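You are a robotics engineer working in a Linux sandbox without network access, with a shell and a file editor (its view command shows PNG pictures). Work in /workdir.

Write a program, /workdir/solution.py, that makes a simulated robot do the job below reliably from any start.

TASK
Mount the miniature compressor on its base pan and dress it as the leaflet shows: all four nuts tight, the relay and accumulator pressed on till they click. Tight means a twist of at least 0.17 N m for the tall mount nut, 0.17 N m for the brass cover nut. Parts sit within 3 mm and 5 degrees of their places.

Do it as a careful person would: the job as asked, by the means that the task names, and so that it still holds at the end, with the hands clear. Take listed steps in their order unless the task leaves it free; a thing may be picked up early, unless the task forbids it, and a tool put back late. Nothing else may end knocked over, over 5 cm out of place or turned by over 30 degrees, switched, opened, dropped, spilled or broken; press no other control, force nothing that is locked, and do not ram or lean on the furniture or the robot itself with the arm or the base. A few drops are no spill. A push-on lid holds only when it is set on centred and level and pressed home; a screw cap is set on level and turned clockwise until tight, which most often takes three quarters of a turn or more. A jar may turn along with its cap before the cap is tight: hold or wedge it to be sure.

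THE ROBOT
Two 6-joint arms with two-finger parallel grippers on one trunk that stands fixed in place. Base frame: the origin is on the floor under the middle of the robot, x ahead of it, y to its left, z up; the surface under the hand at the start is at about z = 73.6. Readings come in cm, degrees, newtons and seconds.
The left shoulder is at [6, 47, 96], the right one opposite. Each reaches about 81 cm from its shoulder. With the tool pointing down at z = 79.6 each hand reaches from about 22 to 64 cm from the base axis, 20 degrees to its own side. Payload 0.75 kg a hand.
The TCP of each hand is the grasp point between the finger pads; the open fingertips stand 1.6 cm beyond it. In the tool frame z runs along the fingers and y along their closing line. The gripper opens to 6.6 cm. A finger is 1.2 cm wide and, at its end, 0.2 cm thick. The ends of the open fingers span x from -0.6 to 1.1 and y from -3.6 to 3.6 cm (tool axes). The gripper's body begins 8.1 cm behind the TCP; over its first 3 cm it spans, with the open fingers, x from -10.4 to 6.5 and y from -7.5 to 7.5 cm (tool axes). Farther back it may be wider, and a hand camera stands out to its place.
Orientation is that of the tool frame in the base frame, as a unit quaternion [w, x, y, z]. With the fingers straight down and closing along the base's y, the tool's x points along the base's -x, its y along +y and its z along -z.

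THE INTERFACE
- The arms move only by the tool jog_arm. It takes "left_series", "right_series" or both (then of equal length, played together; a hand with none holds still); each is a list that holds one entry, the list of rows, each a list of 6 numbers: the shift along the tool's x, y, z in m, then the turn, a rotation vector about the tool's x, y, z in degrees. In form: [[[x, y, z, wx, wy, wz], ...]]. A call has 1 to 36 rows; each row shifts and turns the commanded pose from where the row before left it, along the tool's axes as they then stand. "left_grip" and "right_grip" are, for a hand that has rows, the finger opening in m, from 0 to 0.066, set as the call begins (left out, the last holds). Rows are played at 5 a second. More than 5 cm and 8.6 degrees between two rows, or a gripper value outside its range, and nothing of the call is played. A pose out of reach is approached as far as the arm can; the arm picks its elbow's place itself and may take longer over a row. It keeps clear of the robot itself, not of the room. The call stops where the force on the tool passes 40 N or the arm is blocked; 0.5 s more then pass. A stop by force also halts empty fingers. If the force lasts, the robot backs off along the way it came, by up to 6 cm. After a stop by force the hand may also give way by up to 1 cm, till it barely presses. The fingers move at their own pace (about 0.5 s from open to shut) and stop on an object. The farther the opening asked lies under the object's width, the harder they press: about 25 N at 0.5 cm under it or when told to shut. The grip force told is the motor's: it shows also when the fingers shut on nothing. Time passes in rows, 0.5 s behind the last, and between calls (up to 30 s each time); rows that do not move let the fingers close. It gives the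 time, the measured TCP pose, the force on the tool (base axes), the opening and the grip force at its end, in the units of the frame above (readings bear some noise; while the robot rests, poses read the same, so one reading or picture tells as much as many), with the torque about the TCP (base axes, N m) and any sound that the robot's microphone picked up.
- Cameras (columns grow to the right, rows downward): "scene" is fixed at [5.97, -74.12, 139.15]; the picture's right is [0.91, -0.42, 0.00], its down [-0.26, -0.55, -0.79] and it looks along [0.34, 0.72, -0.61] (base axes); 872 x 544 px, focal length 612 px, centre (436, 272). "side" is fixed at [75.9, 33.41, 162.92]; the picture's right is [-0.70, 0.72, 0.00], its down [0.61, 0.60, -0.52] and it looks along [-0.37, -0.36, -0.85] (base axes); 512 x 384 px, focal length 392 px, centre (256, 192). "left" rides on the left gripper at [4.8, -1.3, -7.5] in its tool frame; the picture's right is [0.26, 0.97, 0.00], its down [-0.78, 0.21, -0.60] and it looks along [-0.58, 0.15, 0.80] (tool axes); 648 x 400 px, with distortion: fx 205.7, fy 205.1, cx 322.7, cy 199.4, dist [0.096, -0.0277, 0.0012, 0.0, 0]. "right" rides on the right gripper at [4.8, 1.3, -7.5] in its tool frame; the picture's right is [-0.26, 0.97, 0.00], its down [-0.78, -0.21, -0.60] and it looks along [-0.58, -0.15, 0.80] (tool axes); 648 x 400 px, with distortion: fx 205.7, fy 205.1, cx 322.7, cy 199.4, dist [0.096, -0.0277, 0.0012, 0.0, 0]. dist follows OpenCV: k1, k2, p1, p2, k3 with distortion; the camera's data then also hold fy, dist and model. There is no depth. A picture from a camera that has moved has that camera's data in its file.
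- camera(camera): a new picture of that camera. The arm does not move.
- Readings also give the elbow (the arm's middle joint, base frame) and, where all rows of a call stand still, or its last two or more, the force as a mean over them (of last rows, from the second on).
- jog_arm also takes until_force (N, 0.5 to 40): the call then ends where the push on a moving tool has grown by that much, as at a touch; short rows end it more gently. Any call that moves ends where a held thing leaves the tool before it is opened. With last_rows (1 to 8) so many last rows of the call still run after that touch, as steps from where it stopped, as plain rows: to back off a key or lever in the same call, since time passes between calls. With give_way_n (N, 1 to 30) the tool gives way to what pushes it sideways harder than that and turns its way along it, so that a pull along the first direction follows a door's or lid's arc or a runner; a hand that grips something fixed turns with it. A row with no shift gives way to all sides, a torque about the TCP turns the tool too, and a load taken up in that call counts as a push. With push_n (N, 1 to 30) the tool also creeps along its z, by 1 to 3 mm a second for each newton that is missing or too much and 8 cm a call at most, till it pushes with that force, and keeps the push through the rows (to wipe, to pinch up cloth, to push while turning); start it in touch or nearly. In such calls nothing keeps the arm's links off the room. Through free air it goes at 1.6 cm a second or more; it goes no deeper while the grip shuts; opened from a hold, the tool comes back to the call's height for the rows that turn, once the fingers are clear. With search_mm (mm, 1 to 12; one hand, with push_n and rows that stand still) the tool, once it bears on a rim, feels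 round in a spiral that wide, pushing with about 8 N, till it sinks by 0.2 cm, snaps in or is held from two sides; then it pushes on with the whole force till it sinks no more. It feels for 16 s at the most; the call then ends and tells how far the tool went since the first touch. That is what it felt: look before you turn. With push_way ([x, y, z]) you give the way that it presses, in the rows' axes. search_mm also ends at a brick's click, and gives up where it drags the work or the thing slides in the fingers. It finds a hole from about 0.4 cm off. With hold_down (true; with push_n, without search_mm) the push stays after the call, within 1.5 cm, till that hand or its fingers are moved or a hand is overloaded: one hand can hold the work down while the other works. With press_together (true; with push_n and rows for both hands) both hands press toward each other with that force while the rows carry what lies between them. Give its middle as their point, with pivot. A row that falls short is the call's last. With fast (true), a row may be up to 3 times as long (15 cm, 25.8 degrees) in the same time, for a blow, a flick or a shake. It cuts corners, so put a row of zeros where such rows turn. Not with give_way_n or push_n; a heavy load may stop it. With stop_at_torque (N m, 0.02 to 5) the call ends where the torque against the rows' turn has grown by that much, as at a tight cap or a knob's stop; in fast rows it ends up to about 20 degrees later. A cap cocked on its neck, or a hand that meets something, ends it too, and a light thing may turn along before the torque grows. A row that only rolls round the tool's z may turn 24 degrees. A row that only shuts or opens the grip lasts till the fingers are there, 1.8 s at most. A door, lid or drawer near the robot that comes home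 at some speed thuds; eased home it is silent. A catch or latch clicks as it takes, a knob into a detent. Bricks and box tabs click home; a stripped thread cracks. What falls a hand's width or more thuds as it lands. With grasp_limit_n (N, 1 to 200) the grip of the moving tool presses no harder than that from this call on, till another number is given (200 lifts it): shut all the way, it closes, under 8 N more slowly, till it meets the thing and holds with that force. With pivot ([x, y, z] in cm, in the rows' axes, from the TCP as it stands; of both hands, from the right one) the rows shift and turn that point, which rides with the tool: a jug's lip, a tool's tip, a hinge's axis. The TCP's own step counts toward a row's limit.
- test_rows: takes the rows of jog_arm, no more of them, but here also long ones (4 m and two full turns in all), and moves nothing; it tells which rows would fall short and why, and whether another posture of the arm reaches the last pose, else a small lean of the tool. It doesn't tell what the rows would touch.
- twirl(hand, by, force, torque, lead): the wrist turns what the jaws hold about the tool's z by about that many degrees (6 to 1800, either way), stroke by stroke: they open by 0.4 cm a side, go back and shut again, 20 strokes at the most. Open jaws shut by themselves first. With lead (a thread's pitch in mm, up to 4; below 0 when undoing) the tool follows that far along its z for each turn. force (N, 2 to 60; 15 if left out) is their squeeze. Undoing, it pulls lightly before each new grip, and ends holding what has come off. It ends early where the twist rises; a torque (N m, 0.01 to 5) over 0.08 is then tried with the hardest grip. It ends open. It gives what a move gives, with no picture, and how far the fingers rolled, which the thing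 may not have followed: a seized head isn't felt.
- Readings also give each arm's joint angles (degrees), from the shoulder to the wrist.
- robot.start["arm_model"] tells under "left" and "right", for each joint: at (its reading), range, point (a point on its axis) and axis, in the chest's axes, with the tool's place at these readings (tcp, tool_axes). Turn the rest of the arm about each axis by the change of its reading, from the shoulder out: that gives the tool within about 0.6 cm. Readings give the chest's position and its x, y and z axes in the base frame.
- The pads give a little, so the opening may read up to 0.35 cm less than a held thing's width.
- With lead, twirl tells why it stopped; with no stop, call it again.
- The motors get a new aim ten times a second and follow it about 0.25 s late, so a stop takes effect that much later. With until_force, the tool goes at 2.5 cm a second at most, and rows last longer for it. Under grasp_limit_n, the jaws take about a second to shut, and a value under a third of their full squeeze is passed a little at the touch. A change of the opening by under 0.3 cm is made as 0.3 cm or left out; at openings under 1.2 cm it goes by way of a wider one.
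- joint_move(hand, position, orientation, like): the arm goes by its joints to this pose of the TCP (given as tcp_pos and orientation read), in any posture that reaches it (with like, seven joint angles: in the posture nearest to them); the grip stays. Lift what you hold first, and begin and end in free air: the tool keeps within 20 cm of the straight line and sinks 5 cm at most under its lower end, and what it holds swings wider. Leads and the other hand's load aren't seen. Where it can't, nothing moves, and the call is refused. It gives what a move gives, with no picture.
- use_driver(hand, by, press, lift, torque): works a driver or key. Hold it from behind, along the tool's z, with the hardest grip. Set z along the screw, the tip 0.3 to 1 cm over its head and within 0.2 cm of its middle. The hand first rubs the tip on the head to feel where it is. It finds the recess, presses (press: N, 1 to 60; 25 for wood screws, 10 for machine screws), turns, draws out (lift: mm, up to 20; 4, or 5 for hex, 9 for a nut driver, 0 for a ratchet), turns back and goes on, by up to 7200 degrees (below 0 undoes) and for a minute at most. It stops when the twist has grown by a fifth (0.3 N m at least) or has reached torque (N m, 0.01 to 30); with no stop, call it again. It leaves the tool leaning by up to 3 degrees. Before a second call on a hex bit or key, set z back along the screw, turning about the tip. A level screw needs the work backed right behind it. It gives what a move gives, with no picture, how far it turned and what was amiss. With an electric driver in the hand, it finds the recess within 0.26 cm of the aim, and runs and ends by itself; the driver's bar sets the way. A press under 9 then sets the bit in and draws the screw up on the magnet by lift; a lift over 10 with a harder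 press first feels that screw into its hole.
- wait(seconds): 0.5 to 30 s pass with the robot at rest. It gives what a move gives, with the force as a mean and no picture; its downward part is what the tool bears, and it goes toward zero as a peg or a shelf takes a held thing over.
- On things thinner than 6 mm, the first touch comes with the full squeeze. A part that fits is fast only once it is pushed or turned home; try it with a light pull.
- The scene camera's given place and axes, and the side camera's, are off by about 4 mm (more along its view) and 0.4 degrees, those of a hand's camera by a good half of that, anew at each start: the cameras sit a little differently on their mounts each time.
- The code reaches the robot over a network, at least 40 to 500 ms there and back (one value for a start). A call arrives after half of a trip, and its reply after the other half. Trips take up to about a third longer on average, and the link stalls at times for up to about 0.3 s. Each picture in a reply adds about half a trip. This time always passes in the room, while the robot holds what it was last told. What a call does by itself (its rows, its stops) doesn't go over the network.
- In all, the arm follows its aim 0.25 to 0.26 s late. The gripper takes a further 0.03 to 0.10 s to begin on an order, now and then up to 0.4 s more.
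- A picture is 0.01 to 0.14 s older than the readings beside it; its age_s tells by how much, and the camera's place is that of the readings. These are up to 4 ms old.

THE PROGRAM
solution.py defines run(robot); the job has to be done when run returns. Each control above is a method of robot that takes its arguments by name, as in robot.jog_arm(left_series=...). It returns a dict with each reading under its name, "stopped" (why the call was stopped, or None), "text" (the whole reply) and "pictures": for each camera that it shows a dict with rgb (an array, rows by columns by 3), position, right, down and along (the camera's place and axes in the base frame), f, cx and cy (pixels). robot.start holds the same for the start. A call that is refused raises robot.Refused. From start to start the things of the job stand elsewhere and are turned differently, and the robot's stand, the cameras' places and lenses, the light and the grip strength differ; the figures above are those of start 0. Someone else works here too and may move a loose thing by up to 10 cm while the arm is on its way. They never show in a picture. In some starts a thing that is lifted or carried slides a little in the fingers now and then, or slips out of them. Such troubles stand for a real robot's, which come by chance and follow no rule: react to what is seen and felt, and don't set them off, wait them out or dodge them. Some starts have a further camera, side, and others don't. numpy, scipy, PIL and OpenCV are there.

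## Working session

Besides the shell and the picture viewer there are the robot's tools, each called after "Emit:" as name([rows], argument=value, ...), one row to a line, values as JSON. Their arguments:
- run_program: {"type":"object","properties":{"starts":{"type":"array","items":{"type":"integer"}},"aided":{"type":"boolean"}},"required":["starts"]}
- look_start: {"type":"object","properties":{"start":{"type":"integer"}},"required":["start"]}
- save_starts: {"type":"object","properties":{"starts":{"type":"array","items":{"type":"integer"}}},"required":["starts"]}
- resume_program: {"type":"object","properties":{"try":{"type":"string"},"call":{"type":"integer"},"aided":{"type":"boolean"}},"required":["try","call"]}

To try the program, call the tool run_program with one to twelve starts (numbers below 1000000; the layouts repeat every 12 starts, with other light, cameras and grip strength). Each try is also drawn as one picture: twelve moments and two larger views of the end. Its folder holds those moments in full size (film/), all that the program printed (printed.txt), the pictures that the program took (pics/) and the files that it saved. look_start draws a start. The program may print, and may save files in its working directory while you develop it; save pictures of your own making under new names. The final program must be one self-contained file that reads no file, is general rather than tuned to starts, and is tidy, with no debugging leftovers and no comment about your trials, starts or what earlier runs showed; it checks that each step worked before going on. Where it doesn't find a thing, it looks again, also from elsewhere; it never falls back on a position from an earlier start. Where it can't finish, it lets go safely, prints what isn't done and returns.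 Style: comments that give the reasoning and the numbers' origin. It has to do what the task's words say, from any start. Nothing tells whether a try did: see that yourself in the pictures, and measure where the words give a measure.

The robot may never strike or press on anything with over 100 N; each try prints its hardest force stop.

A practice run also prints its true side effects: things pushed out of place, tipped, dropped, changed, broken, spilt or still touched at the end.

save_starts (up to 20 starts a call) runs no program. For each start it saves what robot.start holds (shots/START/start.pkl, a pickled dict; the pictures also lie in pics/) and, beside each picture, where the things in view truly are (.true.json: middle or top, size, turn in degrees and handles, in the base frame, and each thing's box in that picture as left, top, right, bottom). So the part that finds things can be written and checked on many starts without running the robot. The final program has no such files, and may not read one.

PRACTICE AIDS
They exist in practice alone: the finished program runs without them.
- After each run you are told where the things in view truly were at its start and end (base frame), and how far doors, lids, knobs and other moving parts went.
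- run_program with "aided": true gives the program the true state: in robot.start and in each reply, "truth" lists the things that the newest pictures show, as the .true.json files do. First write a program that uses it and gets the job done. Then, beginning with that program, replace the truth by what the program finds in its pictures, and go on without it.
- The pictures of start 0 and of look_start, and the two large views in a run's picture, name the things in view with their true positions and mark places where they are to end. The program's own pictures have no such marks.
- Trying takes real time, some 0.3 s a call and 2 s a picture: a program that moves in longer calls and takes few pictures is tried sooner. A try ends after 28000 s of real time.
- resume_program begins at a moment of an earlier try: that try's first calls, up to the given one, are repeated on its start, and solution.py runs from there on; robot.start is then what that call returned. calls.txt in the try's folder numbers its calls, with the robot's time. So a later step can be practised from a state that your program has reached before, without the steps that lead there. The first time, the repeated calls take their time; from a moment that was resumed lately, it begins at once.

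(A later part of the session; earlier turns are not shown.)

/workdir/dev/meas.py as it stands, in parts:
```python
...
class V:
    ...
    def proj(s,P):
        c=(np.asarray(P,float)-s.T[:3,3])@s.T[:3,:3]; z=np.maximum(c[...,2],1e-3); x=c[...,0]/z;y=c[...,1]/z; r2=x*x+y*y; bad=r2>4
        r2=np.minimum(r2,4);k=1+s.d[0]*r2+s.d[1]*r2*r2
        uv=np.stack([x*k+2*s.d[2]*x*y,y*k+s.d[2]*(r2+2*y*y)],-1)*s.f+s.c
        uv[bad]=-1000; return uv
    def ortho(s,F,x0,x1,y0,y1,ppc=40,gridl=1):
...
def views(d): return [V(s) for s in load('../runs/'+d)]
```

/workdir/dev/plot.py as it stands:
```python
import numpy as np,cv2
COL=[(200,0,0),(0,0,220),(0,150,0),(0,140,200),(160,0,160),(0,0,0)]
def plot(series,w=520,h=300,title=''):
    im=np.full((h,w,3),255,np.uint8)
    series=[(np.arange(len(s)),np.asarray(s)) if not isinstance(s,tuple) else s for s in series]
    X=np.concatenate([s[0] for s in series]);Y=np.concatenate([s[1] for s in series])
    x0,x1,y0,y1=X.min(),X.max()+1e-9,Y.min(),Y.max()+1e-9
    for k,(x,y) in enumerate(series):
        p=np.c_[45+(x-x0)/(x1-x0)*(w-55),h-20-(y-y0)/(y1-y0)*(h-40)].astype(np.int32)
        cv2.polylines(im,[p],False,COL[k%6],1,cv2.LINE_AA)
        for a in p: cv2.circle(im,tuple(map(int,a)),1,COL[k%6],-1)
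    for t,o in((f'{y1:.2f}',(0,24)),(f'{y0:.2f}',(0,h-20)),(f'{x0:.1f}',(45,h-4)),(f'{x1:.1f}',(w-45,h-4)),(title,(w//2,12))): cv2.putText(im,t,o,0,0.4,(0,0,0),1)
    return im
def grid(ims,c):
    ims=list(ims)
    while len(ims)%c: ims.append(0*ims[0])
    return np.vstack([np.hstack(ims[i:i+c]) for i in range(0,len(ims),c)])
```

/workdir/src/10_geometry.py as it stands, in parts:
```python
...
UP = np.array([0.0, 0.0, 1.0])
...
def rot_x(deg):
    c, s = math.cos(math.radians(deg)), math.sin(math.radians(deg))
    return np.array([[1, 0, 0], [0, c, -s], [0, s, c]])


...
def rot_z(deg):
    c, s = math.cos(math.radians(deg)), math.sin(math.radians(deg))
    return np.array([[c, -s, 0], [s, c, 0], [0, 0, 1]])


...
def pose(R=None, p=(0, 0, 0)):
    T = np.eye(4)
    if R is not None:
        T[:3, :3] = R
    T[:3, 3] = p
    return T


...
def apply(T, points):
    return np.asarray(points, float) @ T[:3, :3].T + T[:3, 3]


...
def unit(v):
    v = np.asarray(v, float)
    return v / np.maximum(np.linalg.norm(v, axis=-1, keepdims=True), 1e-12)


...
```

View /workdir/v/a.png

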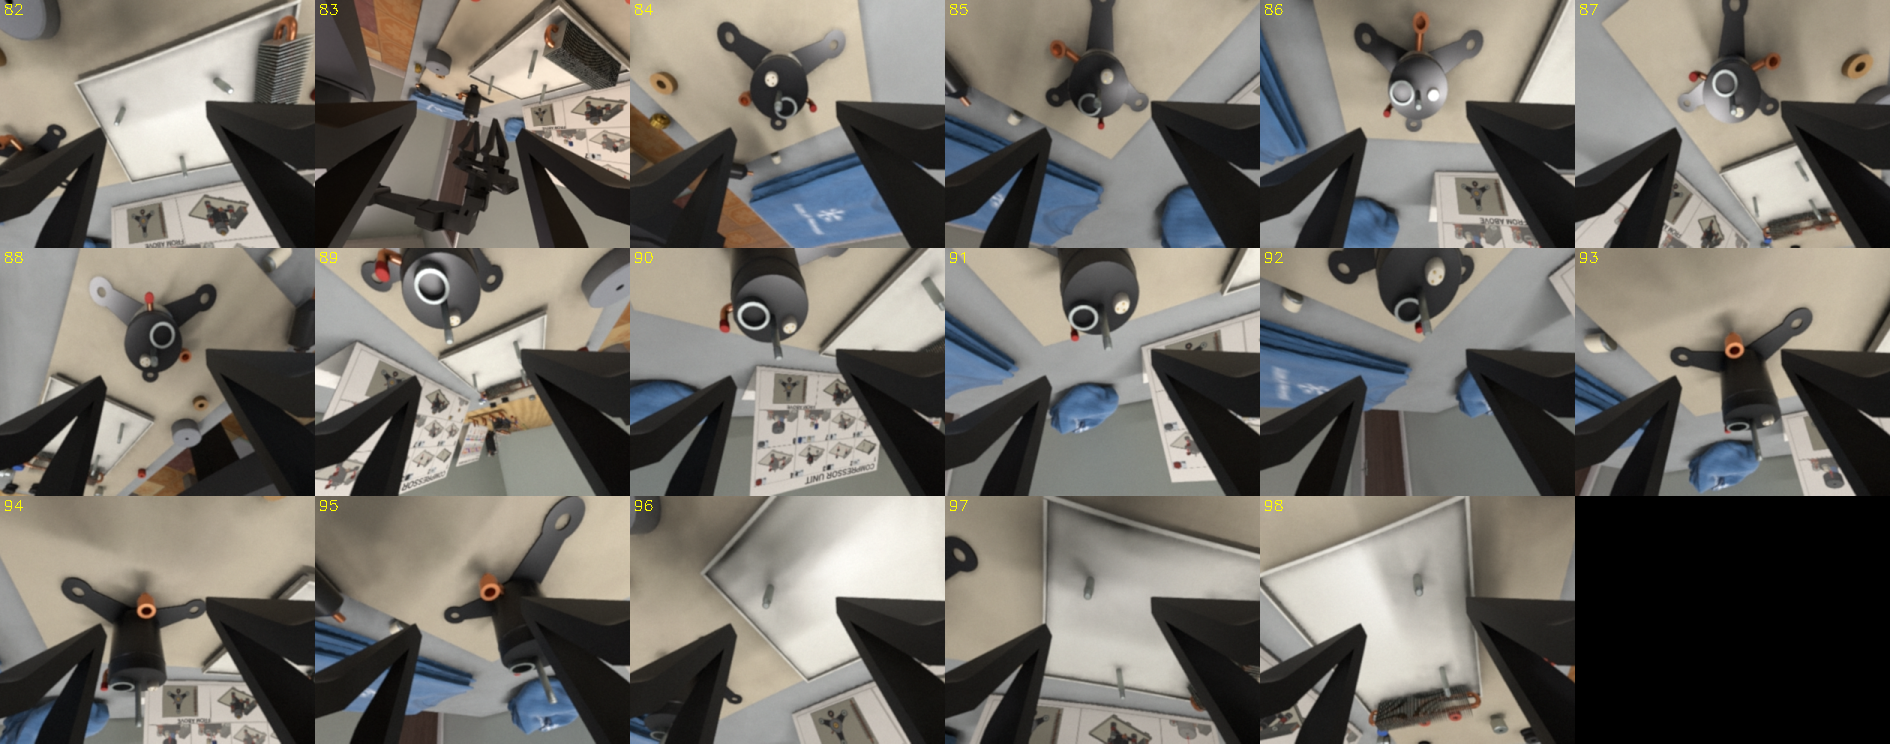

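```bash
cd /workdir/dev; cat >> meas.py <<'E'
def side(v,F,*a,**k):
    "plane through F's z axis, facing the camera"
    z=F[:3,2]; n=v.T[:3,3]-F[:3,3]; n=unit(n-z*(n@z)); return v.ortho(pose(np.array([np.cross(z,n),z,n]).T,F[:3,3]),*a,**k)
E
python3 - <<'E'
from meas import *
W=views('007_start0')
C=pose(rot_z(2),[49.8,-28.6,74.5])
a=[W[i].ortho(C@pose(p=[0,0,0.2]),-9.5,9.5,-9.5,9.5,24) for i in (86,88,84)]+[side(W[93],C,-9.5,9.5,-4,15,24)]
b=[W[i].ortho(C@pose(p=[0,0,9.0]),-3.8,3.8,-3.8,3.8,60) for i in (86,88,89,91)]
cv2.imwrite('../v/a.png',grid(a+b,4))
E
```

```text
(no output)
```

View /workdir/v/a.png

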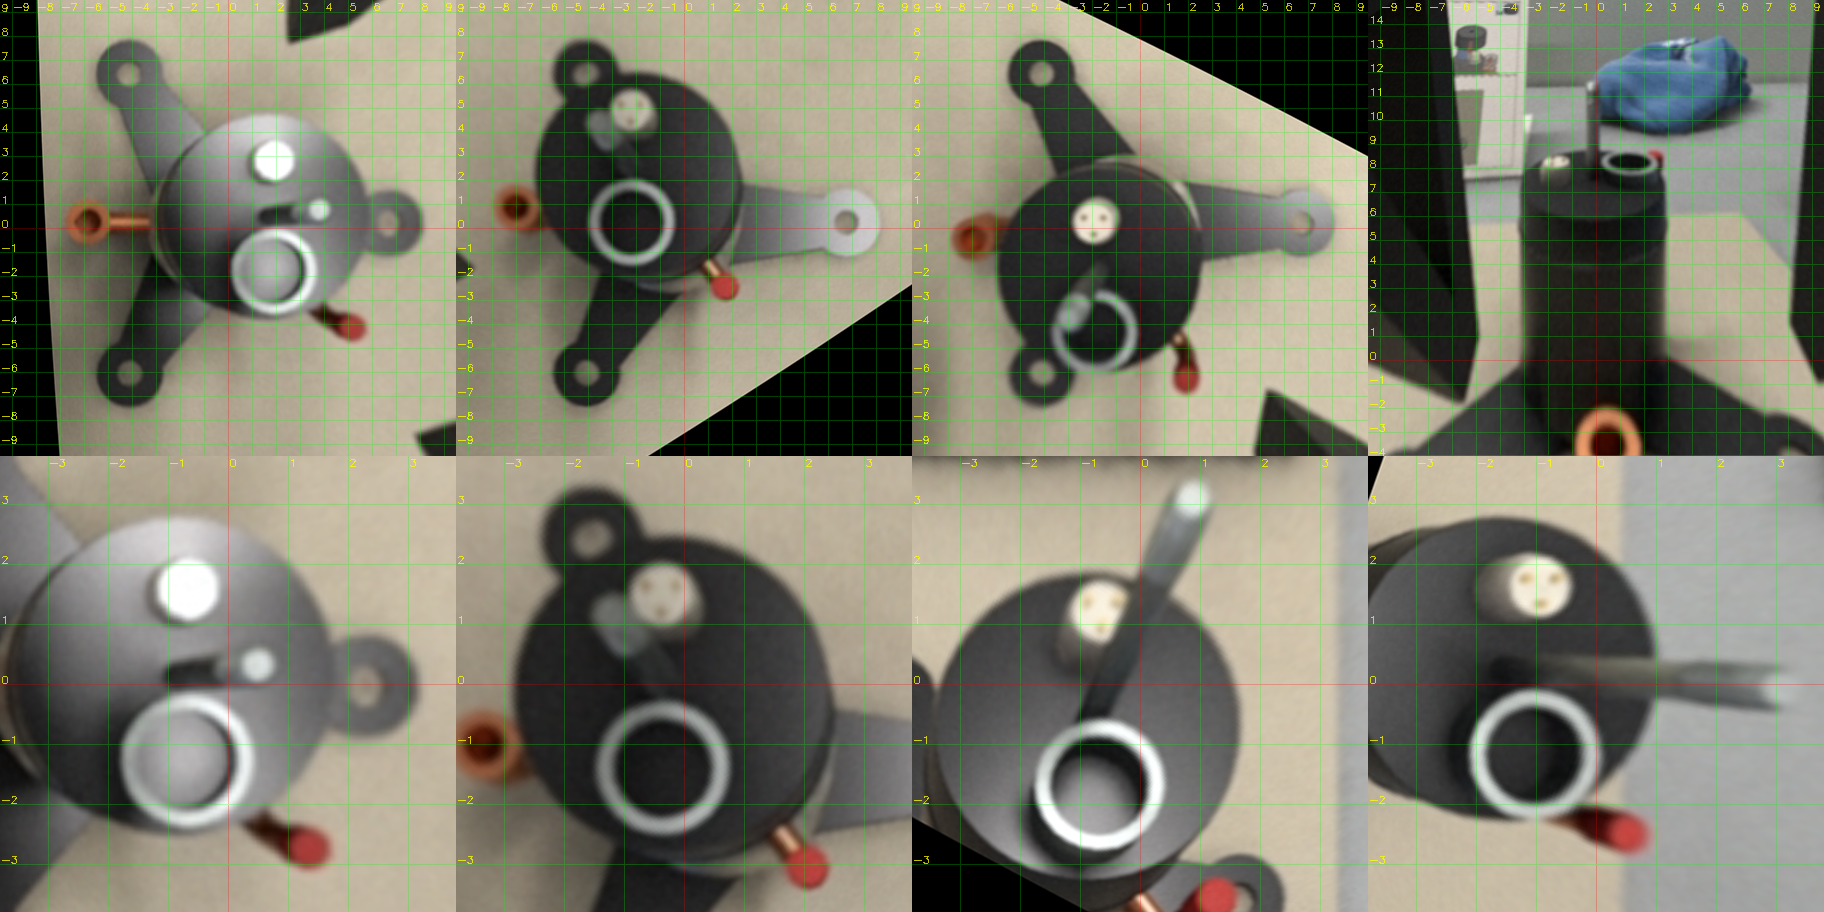

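```bash
cd /workdir/dev; python3 - <<'E'
from meas import *
W=views('007_start0'); U=views('003_start0')
P=pose(rot_z(2),[48.6,-2.4,74.5])
# best top view
def sc(v):
    uv=v.proj(apply(P,[[x,y,1] for x in(-9.5,9.5) for y in (-12,12)])); return -uv[:,1].max() if (uv>0).all() and (uv[:,0]<648).all() else -1e9
b=sorted(U[4:94],key=sc)[::-1]
a=[v.ortho(P@pose(p=[0,0,1.8]),-11,11,-13,13,28) for v in (b[0],W[82],b[1])]
S=P@pose(rot_z(-90)@rot_x(90),[-9.5,0,0])
r=W[102].ortho(S,-13.2,13.2,-1,3,70)
S=P@pose(rot_z(180)@rot_x(90),[0,12,0])
r2=W[132].ortho(S,-13.2,13.2,-1,3,70)
cv2.imwrite('../v/a.png',np.vstack([grid(a,3),r,r2]))
E
```

```text
(no output)
```

View /workdir/v/a.png

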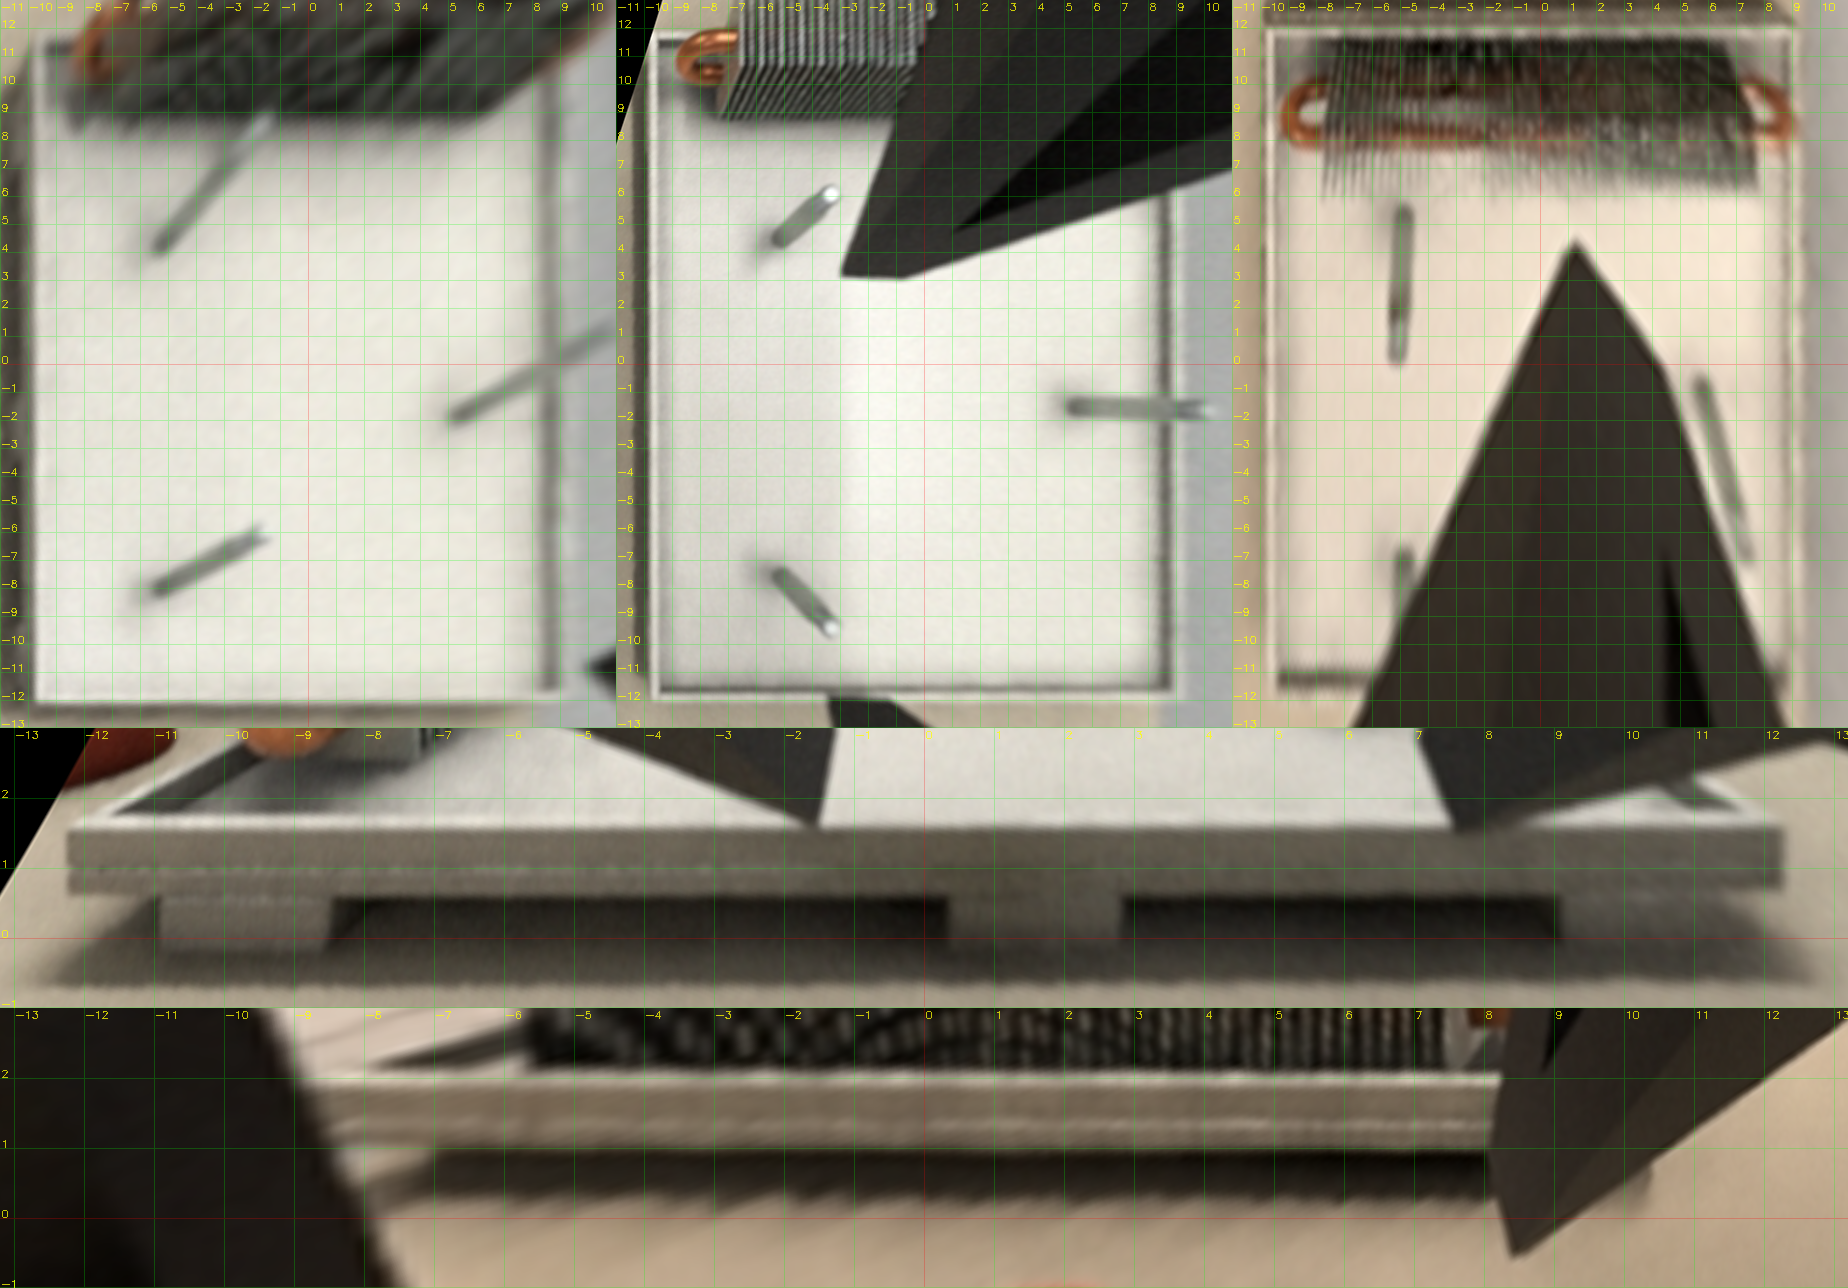

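```bash
cd /workdir/dev; python3 - <<'E'
from meas import *
W=views('007_start0')
def look(i,p,half,px=300):
    v=W[i]; n=unit(v.T[:3,3]-p); x=unit(np.cross(UP,n)); im=v.ortho(pose(np.array([x,np.cross(n,x),n]).T,p),-half,half,-half,half,px/2/half,0.5 if half<3 else 1)[:px,:px]
    cv2.putText(im,str(i),(250,290),0,0.5,(0,255,255)); return im
o=np.array([-0.5,0.2,0]); l=np.array([-0.6,0.4,0])
L=[(104,[34,-39.7,76.1]+o,4.6),(105,[34,-39.7,76.1]+o,4.6),(113,[34,-39.7,76.1]+o,4.6),(109,[42.5,-41.7,74.45]+o,1.8),(110,[42.5,-41.7,74.45]+o,1.8),(111,[42.5,-41.7,74.45]+o,1.8),
(112,[29.5,-26.8,74.7]+o,1.8),(113,[29.5,-26.8,74.7]+o,1.8),(115,[29.5,-26.8,74.7]+o,1.8),(115,[32.5,-15.8,76]+o,3.6),(118,[32.5,-15.8,76]+o,3.6),(100,[44.2,-10.1,78.5],2.9),
(120,[60.7,22,74.8]+l,2),(122,[60.7,22,74.8]+l,2),(133,[36.7,18.6,75.8]+l,2),(129,[52.3,26.2,75.4]+l,2),(131,[43.9,14.4,75.3]+l,2),(137,[58.1,14.9,75.5]+l,2)]
cv2.imwrite('../v/a.png',grid([look(i,np.array(p),h) for i,p,h in L],6))
E
```

```text
(no output)
```

View /workdir/v/a.png

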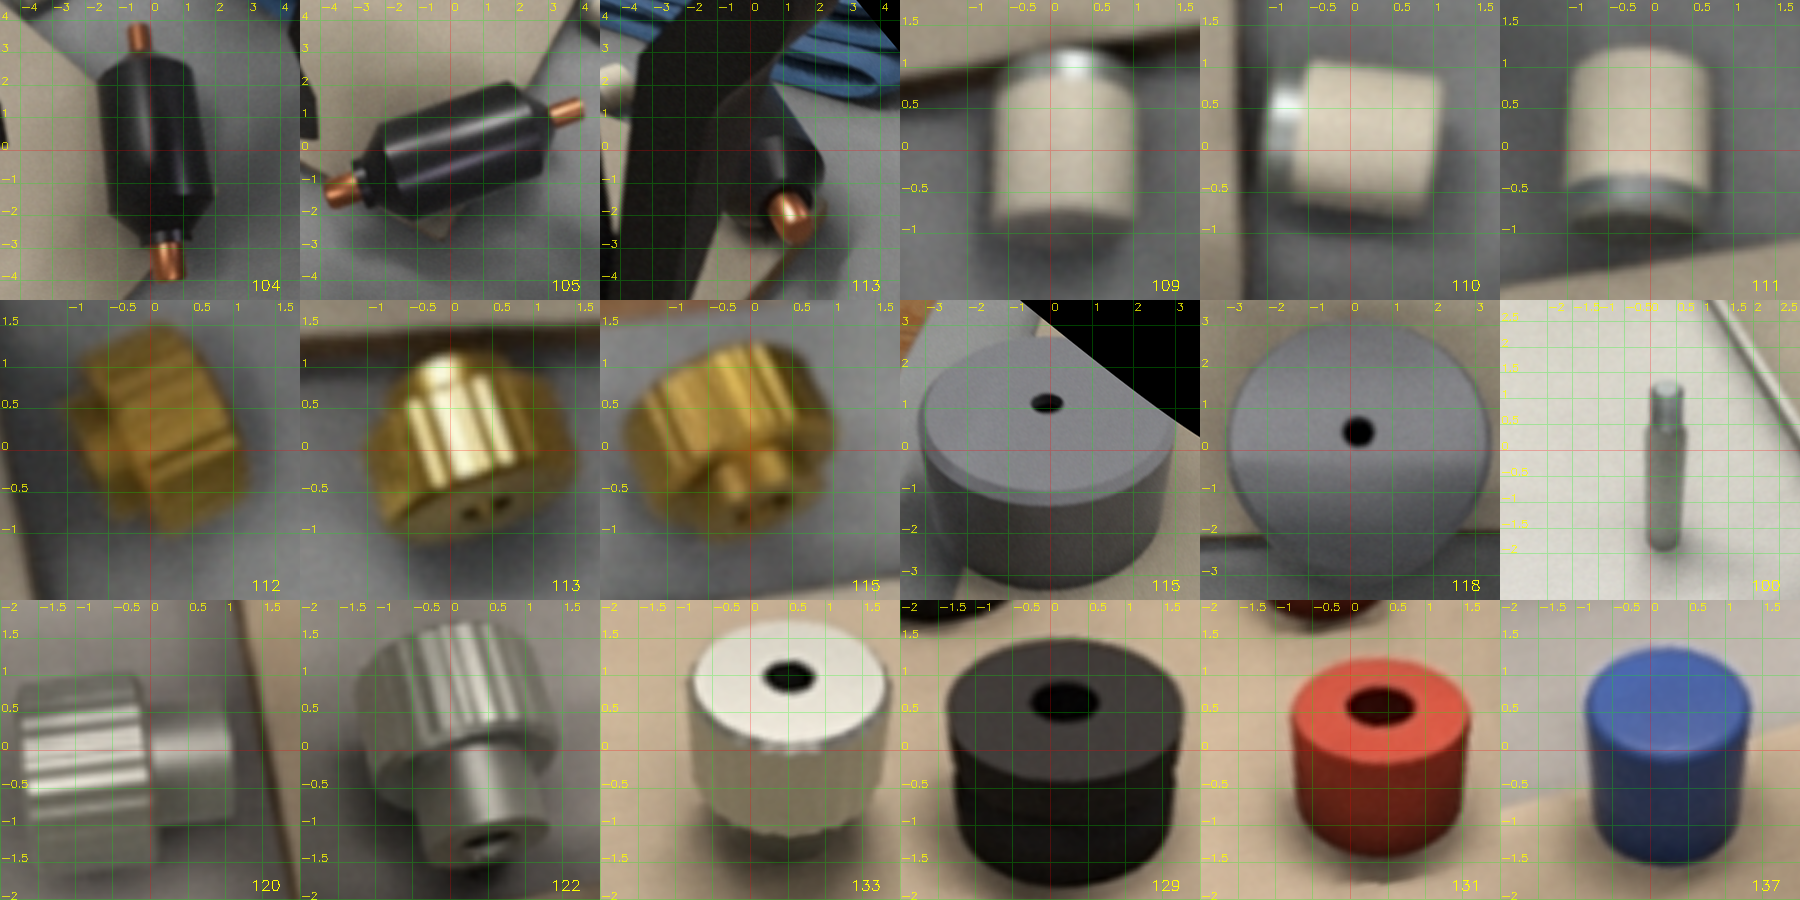

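```bash
cd /workdir && ls -la . dev src runs && cat src/10_geometry.py && cat dev/kin.py
```

```text
.:
total 52
drwxr-xr-x  9 agent agent 4096 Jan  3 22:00 .
drwxr-xr-x 22 root  root  4096 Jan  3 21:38 ..
drwxr-xr-x  2 agent agent 4096 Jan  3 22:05 dev
-rw-r--r--  1 agent agent  814 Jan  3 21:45 mont.py
drwxr-xr-x  2 agent agent 4096 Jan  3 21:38 pics
drwxr-xr-x  9 agent agent 4096 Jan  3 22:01 runs
drwxr-xr-x 22 agent agent 4096 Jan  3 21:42 shots
-rw-r--r--  1 agent agent  500 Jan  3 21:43 showtrue.py
-rw-r--r--  1 agent agent 6188 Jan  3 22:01 solution.py
drwxr-xr-x  2 agent agent 4096 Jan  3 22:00 src
drwxr-xr-x  3 agent agent 4096 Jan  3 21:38 start0
drwxr-xr-x  2 agent agent 4096 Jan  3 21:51 v

dev:
total 1332
drwxr-xr-x 2 agent agent    4096 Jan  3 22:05 .
drwxr-xr-x 9 agent agent    4096 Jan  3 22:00 ..
-rw-r--r-- 1 agent agent    2794 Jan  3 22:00 ba2.py
-rw-r--r-- 1 agent agent    1420 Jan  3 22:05 carve.py
-rw-r--r-- 1 agent agent    2549 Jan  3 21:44 e1.py
-rw-r--r-- 1 agent agent    1305 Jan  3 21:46 e2.py
-rw-r--r-- 1 agent agent     853 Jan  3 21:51 e3.py
-rw-r--r-- 1 agent agent    1613 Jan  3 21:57 e4.py
-rw-r--r-- 1 agent agent    1004 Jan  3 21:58 e5.py
-rw-r--r-- 1 agent agent    2326 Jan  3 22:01 e6.py
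-rw-r--r-- 1 agent agent    2287 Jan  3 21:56 fitkin.py
-rw-r--r-- 1 agent agent    3862 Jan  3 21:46 kin.py
-rw-r--r-- 1 agent agent     561 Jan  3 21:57 lag.py
-rw-r--r-- 1 agent agent    2281 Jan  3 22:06 meas.py
-rw-r--r-- 1 agent agent 1293878 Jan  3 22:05 occ.npy
-rw-r--r-- 1 agent agent     988 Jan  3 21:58 plot.py
-rw-r--r-- 1 agent agent    4642 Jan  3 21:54 sfm.py

runs:
total 36
drwxr-xr-x 9 agent agent 4096 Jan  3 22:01 .
drwxr-xr-x 9 agent agent 4096 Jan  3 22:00 ..
drwxr-xr-x 4 agent agent 4096 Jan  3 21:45 002_start0
drwxr-xr-x 4 agent agent 4096 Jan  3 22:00 003_start0
drwxr-xr-x 4 agent agent 4096 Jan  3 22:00 003_start12
drwxr-xr-x 4 agent agent 4096 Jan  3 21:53 004_start0
drwxr-xr-x 4 agent agent 4096 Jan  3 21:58 005_start0
drwxr-xr-x 4 agent agent 4096 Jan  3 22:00 006_start0
drwxr-xr-x 4 agent agent 4096 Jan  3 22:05 007_start0

src:
total 16
drwxr-xr-x 2 agent agent 4096 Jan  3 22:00 .
drwxr-xr-x 9 agent agent 4096 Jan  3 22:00 ..
-rw-r--r-- 1 agent agent 5511 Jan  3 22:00 10_geometry.py
import itertools
import math

import cv2
import numpy as np
from scipy import ndimage

HANDS = ("left", "right")
OTHER = {"left": "right", "right": "left"}
UP = np.array([0.0, 0.0, 1.0])


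class Trouble(Exception):
    """A step did not work out; the caller looks again and retries, or gives the job up."""


# ---------------------------------------------------------------------------------------------
# Rigid geometry. Lengths are cm, angles degrees, poses 4 x 4 matrices in the base frame.
# ---------------------------------------------------------------------------------------------

def rot_x(deg):
    c, s = math.cos(math.radians(deg)), math.sin(math.radians(deg))
    return np.array([[1, 0, 0], [0, c, -s], [0, s, c]])


def rot_y(deg):
    c, s = math.cos(math.radians(deg)), math.sin(math.radians(deg))
    return np.array([[c, 0, s], [0, 1, 0], [-s, 0, c]])


def rot_z(deg):
    c, s = math.cos(math.radians(deg)), math.sin(math.radians(deg))
    return np.array([[c, -s, 0], [s, c, 0], [0, 0, 1]])


def rot(vector):
    """The rotation matrix of a rotation vector."""
    return cv2.Rodrigues(np.radians(np.asarray(vector, float)))[0]


def rotvec(R):
    """The rotation vector of a rotation matrix."""
    v = np.array([R[2, 1] - R[1, 2], R[0, 2] - R[2, 0], R[1, 0] - R[0, 1]]) / 2
    sine, cosine = norm(v), (R[0, 0] + R[1, 1] + R[2, 2] - 1) / 2
    if sine < 1e-9:
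        return np.degrees(v if cosine > 0 else cv2.Rodrigues(np.array(R[:3, :3]))[0].ravel())
    return v * (math.degrees(math.atan2(sine, cosine)) / sine)


def pose(R=None, p=(0, 0, 0)):
    T = np.eye(4)
    if R is not None:
        T[:3, :3] = R
    T[:3, 3] = p
    return T


def inverse(T):
    return pose(T[:3, :3].T, -T[:3, :3].T @ T[:3, 3])


def apply(T, points):
    return np.asarray(points, float) @ T[:3, :3].T + T[:3, 3]


def shifted(T, by):
    return pose(T[:3, :3], T[:3, 3] + by)


def between(A, B, t):
    """The pose a share t of the way from A to B."""
    turn = rotvec(A[:3, :3].T @ B[:3, :3])
    return pose(A[:3, :3] @ rot(turn * t), A[:3, 3] + t * (B[:3, 3] - A[:3, 3]))


def norm(v):
    return math.sqrt(float(np.dot(v, v)))


def unit(v):
    v = np.asarray(v, float)
    return v / np.maximum(np.linalg.norm(v, axis=-1, keepdims=True), 1e-12)


def angle(a, b):
    return math.degrees(math.acos(np.clip(np.dot(unit(a), unit(b)), -1, 1)))


def wrap(deg):
    return (deg + 180) % 360 - 180


def heading(v):
    return math.degrees(math.atan2(v[1], v[0]))


def swing(a, b):
    """The least rotation that takes direction a to direction b."""
    axis = np.cross(a, b)
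    if norm(axis) < 1e-9:
        axis = np.cross(a, [1, 0, 0] if abs(a[0]) < 0.9 else [0, 1, 0])
    return rot(unit(axis) * angle(a, b))


# ---------------------------------------------------------------------------------------------
# Kinematics. The link lengths and joint ranges are those of robot.start["arm_model"]; the
# third of its seven joints is fixed and left out here.
# ---------------------------------------------------------------------------------------------

MIRROR = {"left": -1.0, "right": 1.0}
UPPER_ARM = np.array([5.955, 0.0, 30.0])
FOREARM = 30.0
WRIST_TO_TCP = 19.97
# A few degrees inside the ranges; the elbow is straight at 11 degrees and is kept bent.
JOINT_LOW = np.array([-170.0, -100.0, 22.0, -170.0, -100.0, -171.0])
JOINT_HIGH = np.array([170.0, 68.5, 165.0, 170.0, 122.0, 171.0])
MOVING_JOINTS = [0, 1, 3, 4, 5, 6]


class Chain:
    """Forward and inverse kinematics of one arm, whose three wrist axes meet in a point."""

    def __init__(self, hand, shoulder):
        self.sign, self.shoulder = MIRROR[hand], np.asarray(shoulder, float)

    def links(self, q):
        """The elbow, the wrist and the tool pose at the joint angles q."""
        R = rot_z(self.sign * q[0]) @ rot_y(q[1])
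        elbow = self.shoulder + R @ UPPER_ARM
        R = R @ rot_y(q[2])
        wrist = elbow + FOREARM * R[:, 2]
        R = R @ rot_z(self.sign * q[3]) @ rot_y(q[4]) @ rot_z(self.sign * q[5])
        return elbow, wrist, pose(R, wrist + WRIST_TO_TCP * R[:, 2])

    def forward(self, q):
        return self.links(q)[2]

    def solve(self, T, flipped=False, strict=True):
        """The joint angles for a tool pose, with the wrist bent one way or (flipped) the
        other. None where it is out of reach, unless strict is off."""
        w = T[:3, 3] - WRIST_TO_TCP * T[:3, 2] - self.shoulder
        upper, crank = norm(UPPER_ARM), math.degrees(math.atan2(UPPER_ARM[0], UPPER_ARM[2]))
        cosine = (np.dot(w, w) - upper ** 2 - FOREARM ** 2) / (2 * upper * FOREARM)
        if abs(cosine) > 1 and strict:
            return None
        bend = math.acos(max(-1.0, min(1.0, cosine)))
        waist = heading(w)
        shoulder = math.degrees(math.atan2(math.hypot(w[0], w[1]), w[2])
                                - math.atan2(FOREARM * math.sin(bend), upper + FOREARM * math.cos(bend))) - crank
        elbow = math.degrees(bend) + crank
        M = (rot_z(waist) @ rot_y(shoulder + elbow)).T @ T[:3, :3]
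        pitch = math.degrees(math.acos(max(-1.0, min(1.0, M[2, 2]))))
        twist, roll = heading(M[:2, 2]), heading((-M[2, 0], M[2, 1]))
        if flipped:
            twist, pitch, roll = wrap(twist + 180), -pitch, wrap(roll + 180)
        q = np.array([self.sign * waist, shoulder, elbow, self.sign * twist, pitch, self.sign * roll])
        if strict and not ((q >= JOINT_LOW).all() and (q <= JOINT_HIGH).all()):
            return None
        return q


import math
import numpy as np
import cv2
from scipy.spatial.transform import Rotation as Rot

SIGN = {"left": -1.0, "right": 1.0}
def rx(d):
    c, s = math.cos(math.radians(d)), math.sin(math.radians(d)); return np.array([[1,0,0],[0,c,-s],[0,s,c]])
def ry(d):
    c, s = math.cos(math.radians(d)), math.sin(math.radians(d)); return np.array([[c,0,s],[0,1,0],[-s,0,c]])
def rz(d):
    c, s = math.cos(math.radians(d)), math.sin(math.radians(d)); return np.array([[c,-s,0],[s,c,0],[0,0,1]])
def pose(R=np.eye(3), p=(0,0,0)):
    T = np.eye(4); T[:3,:3] = R; T[:3,3] = p; return T
def inv(T):
    return pose(T[:3,:3].T, -T[:3,:3].T @ T[:3,3])
def quat_R(q):
    return Rot.from_quat([q[1],q[2],q[3],q[0]]).as_matrix()
def R_quat(R):
    q = Rot.from_matrix(R).as_quat(); return [float(q[3]),float(q[0]),float(q[1]),float(q[2])]
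def rvec(R): return np.degrees(Rot.from_matrix(R).as_rotvec())
def rmat(v): return Rot.from_rotvec(np.radians(v)).as_matrix()
def fk(hand, q):
    s = SIGN[hand]
    R = rz(s*q[0]) @ ry(q[1])
    p = np.array([6, -47*s, 96.]) + R @ [5.955, 0, 30]
    R = R @ ry(q[3]); p = p + R @ [0,0,30]
    R = R @ rz(s*q[4]) @ ry(q[5]) @ rz(s*q[6])
    return pose(R, p + R @ [0,0,19.97])
def read_pose(r, hand):
    return pose(quat_R(r[hand+"_orientation"]), r[hand+"_tcp_pos"])
def rows_between(A, B, step=3.0, turn=7.0):
    D = inv(A) @ B
    w = rvec(D[:3,:3])
    n = max(1, math.ceil(np.linalg.norm(D[:3,3])/step), math.ceil(np.linalg.norm(w)/turn))
    rows=[]; P=np.eye(4)
    for i in range(1,n+1):
        Q = pose(rmat(w*i/n), D[:3,3]*i/n)
        d = inv(P) @ Q; P = Q
        rows.append([float(v) for v in (*(d[:3,3]/100), *rvec(d[:3,:3]))])
    return rows
DOWN = ry(180)
def tool_R(yaw, tilt=0):
    "yaw: heading of the tool's -x; tilt: fingers lean toward that heading"
    return rz(yaw) @ ry(180 - tilt)
LIM = np.array([[-175,175],[-104,70],[0,0],[14,178],[-175,175],[-105,126],[-175,175]],float)
def wrap(a): return (a+180)%360-180
def ik(hand, T, flip=False):
    s = SIGN[hand]
    w = T[:3,3] - 19.97*T[:3,2] - np.array([6,-47*s,96.])
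    a1 = math.degrees(math.atan2(w[1], w[0]))
    r = math.hypot(w[0], w[1]); d = math.hypot(r, w[2]); L1 = math.hypot(5.955,30); L2 = 30
    off = math.degrees(math.atan2(5.955,30))
    c = (d*d-L1*L1-L2*L2)/(2*L1*L2)
    if abs(c) > 1: return None
    e = math.acos(c)
    q2 = math.degrees(math.atan2(r, w[2]) - math.atan2(L2*math.sin(e), L1+L2*c)) - off
    q4 = math.degrees(e) + off
    M = (rz(a1) @ ry(q2+q4)).T @ T[:3,:3]
    b = math.degrees(math.acos(np.clip(M[2,2],-1,1)))
    a = math.degrees(math.atan2(M[1,2], M[0,2])); g = math.degrees(math.atan2(M[2,1], -M[2,0]))
    if flip: a, b, g = wrap(a+180), -b, wrap(g+180)
    q = np.array([s*a1, q2, 0, q4, s*a, b, s*g])
    return q if np.all(q >= LIM[:,0]) and np.all(q <= LIM[:,1]) else None
import pickle, time
class Rig:
    def __init__(s, robot):
        s.robot = robot; s.r = robot.start; s.cmd = {h: read_pose(s.r,h) for h in SIGN}; s.shots=[]
    def meas(s,h): return read_pose(s.r,h)
    def go(s, h, T, step=3.0, quiet=False, **kw):
        rows = rows_between(s.cmd[h], T, step)
        while rows:
            s.r = r = s.robot.jog_arm(**{h+"_series":[rows[:36]]}, **kw); rows = rows[36:]
        s.cmd[h] = T
        M = read_pose(r,h)
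        if not quiet or r['stopped']: print(h, M[:3,3].round(2), 'err', (M[:3,3]-T[:3,3]).round(2), rvec(M[:3,:3]@T[:3,:3].T).round(2), r['stopped'], r[h+'_force'], r[h+'_gripper_width'], r['clock'])
        return r
    def pic(s, c):
        r = s.robot.camera(camera=c); p = dict(r['pictures'][c]); p['rgb'] = cv2.imencode('.png',p['rgb'])[1]
        s.shots.append(dict(cam=c, pic=p, truth=r.get('truth'), cmd=dict(s.cmd), r={k:v for k,v in s.r.items() if k not in('pictures','truth')}))
        return r
    def save(s): pickle.dump(s.shots, open('shots.pkl','wb'))
```

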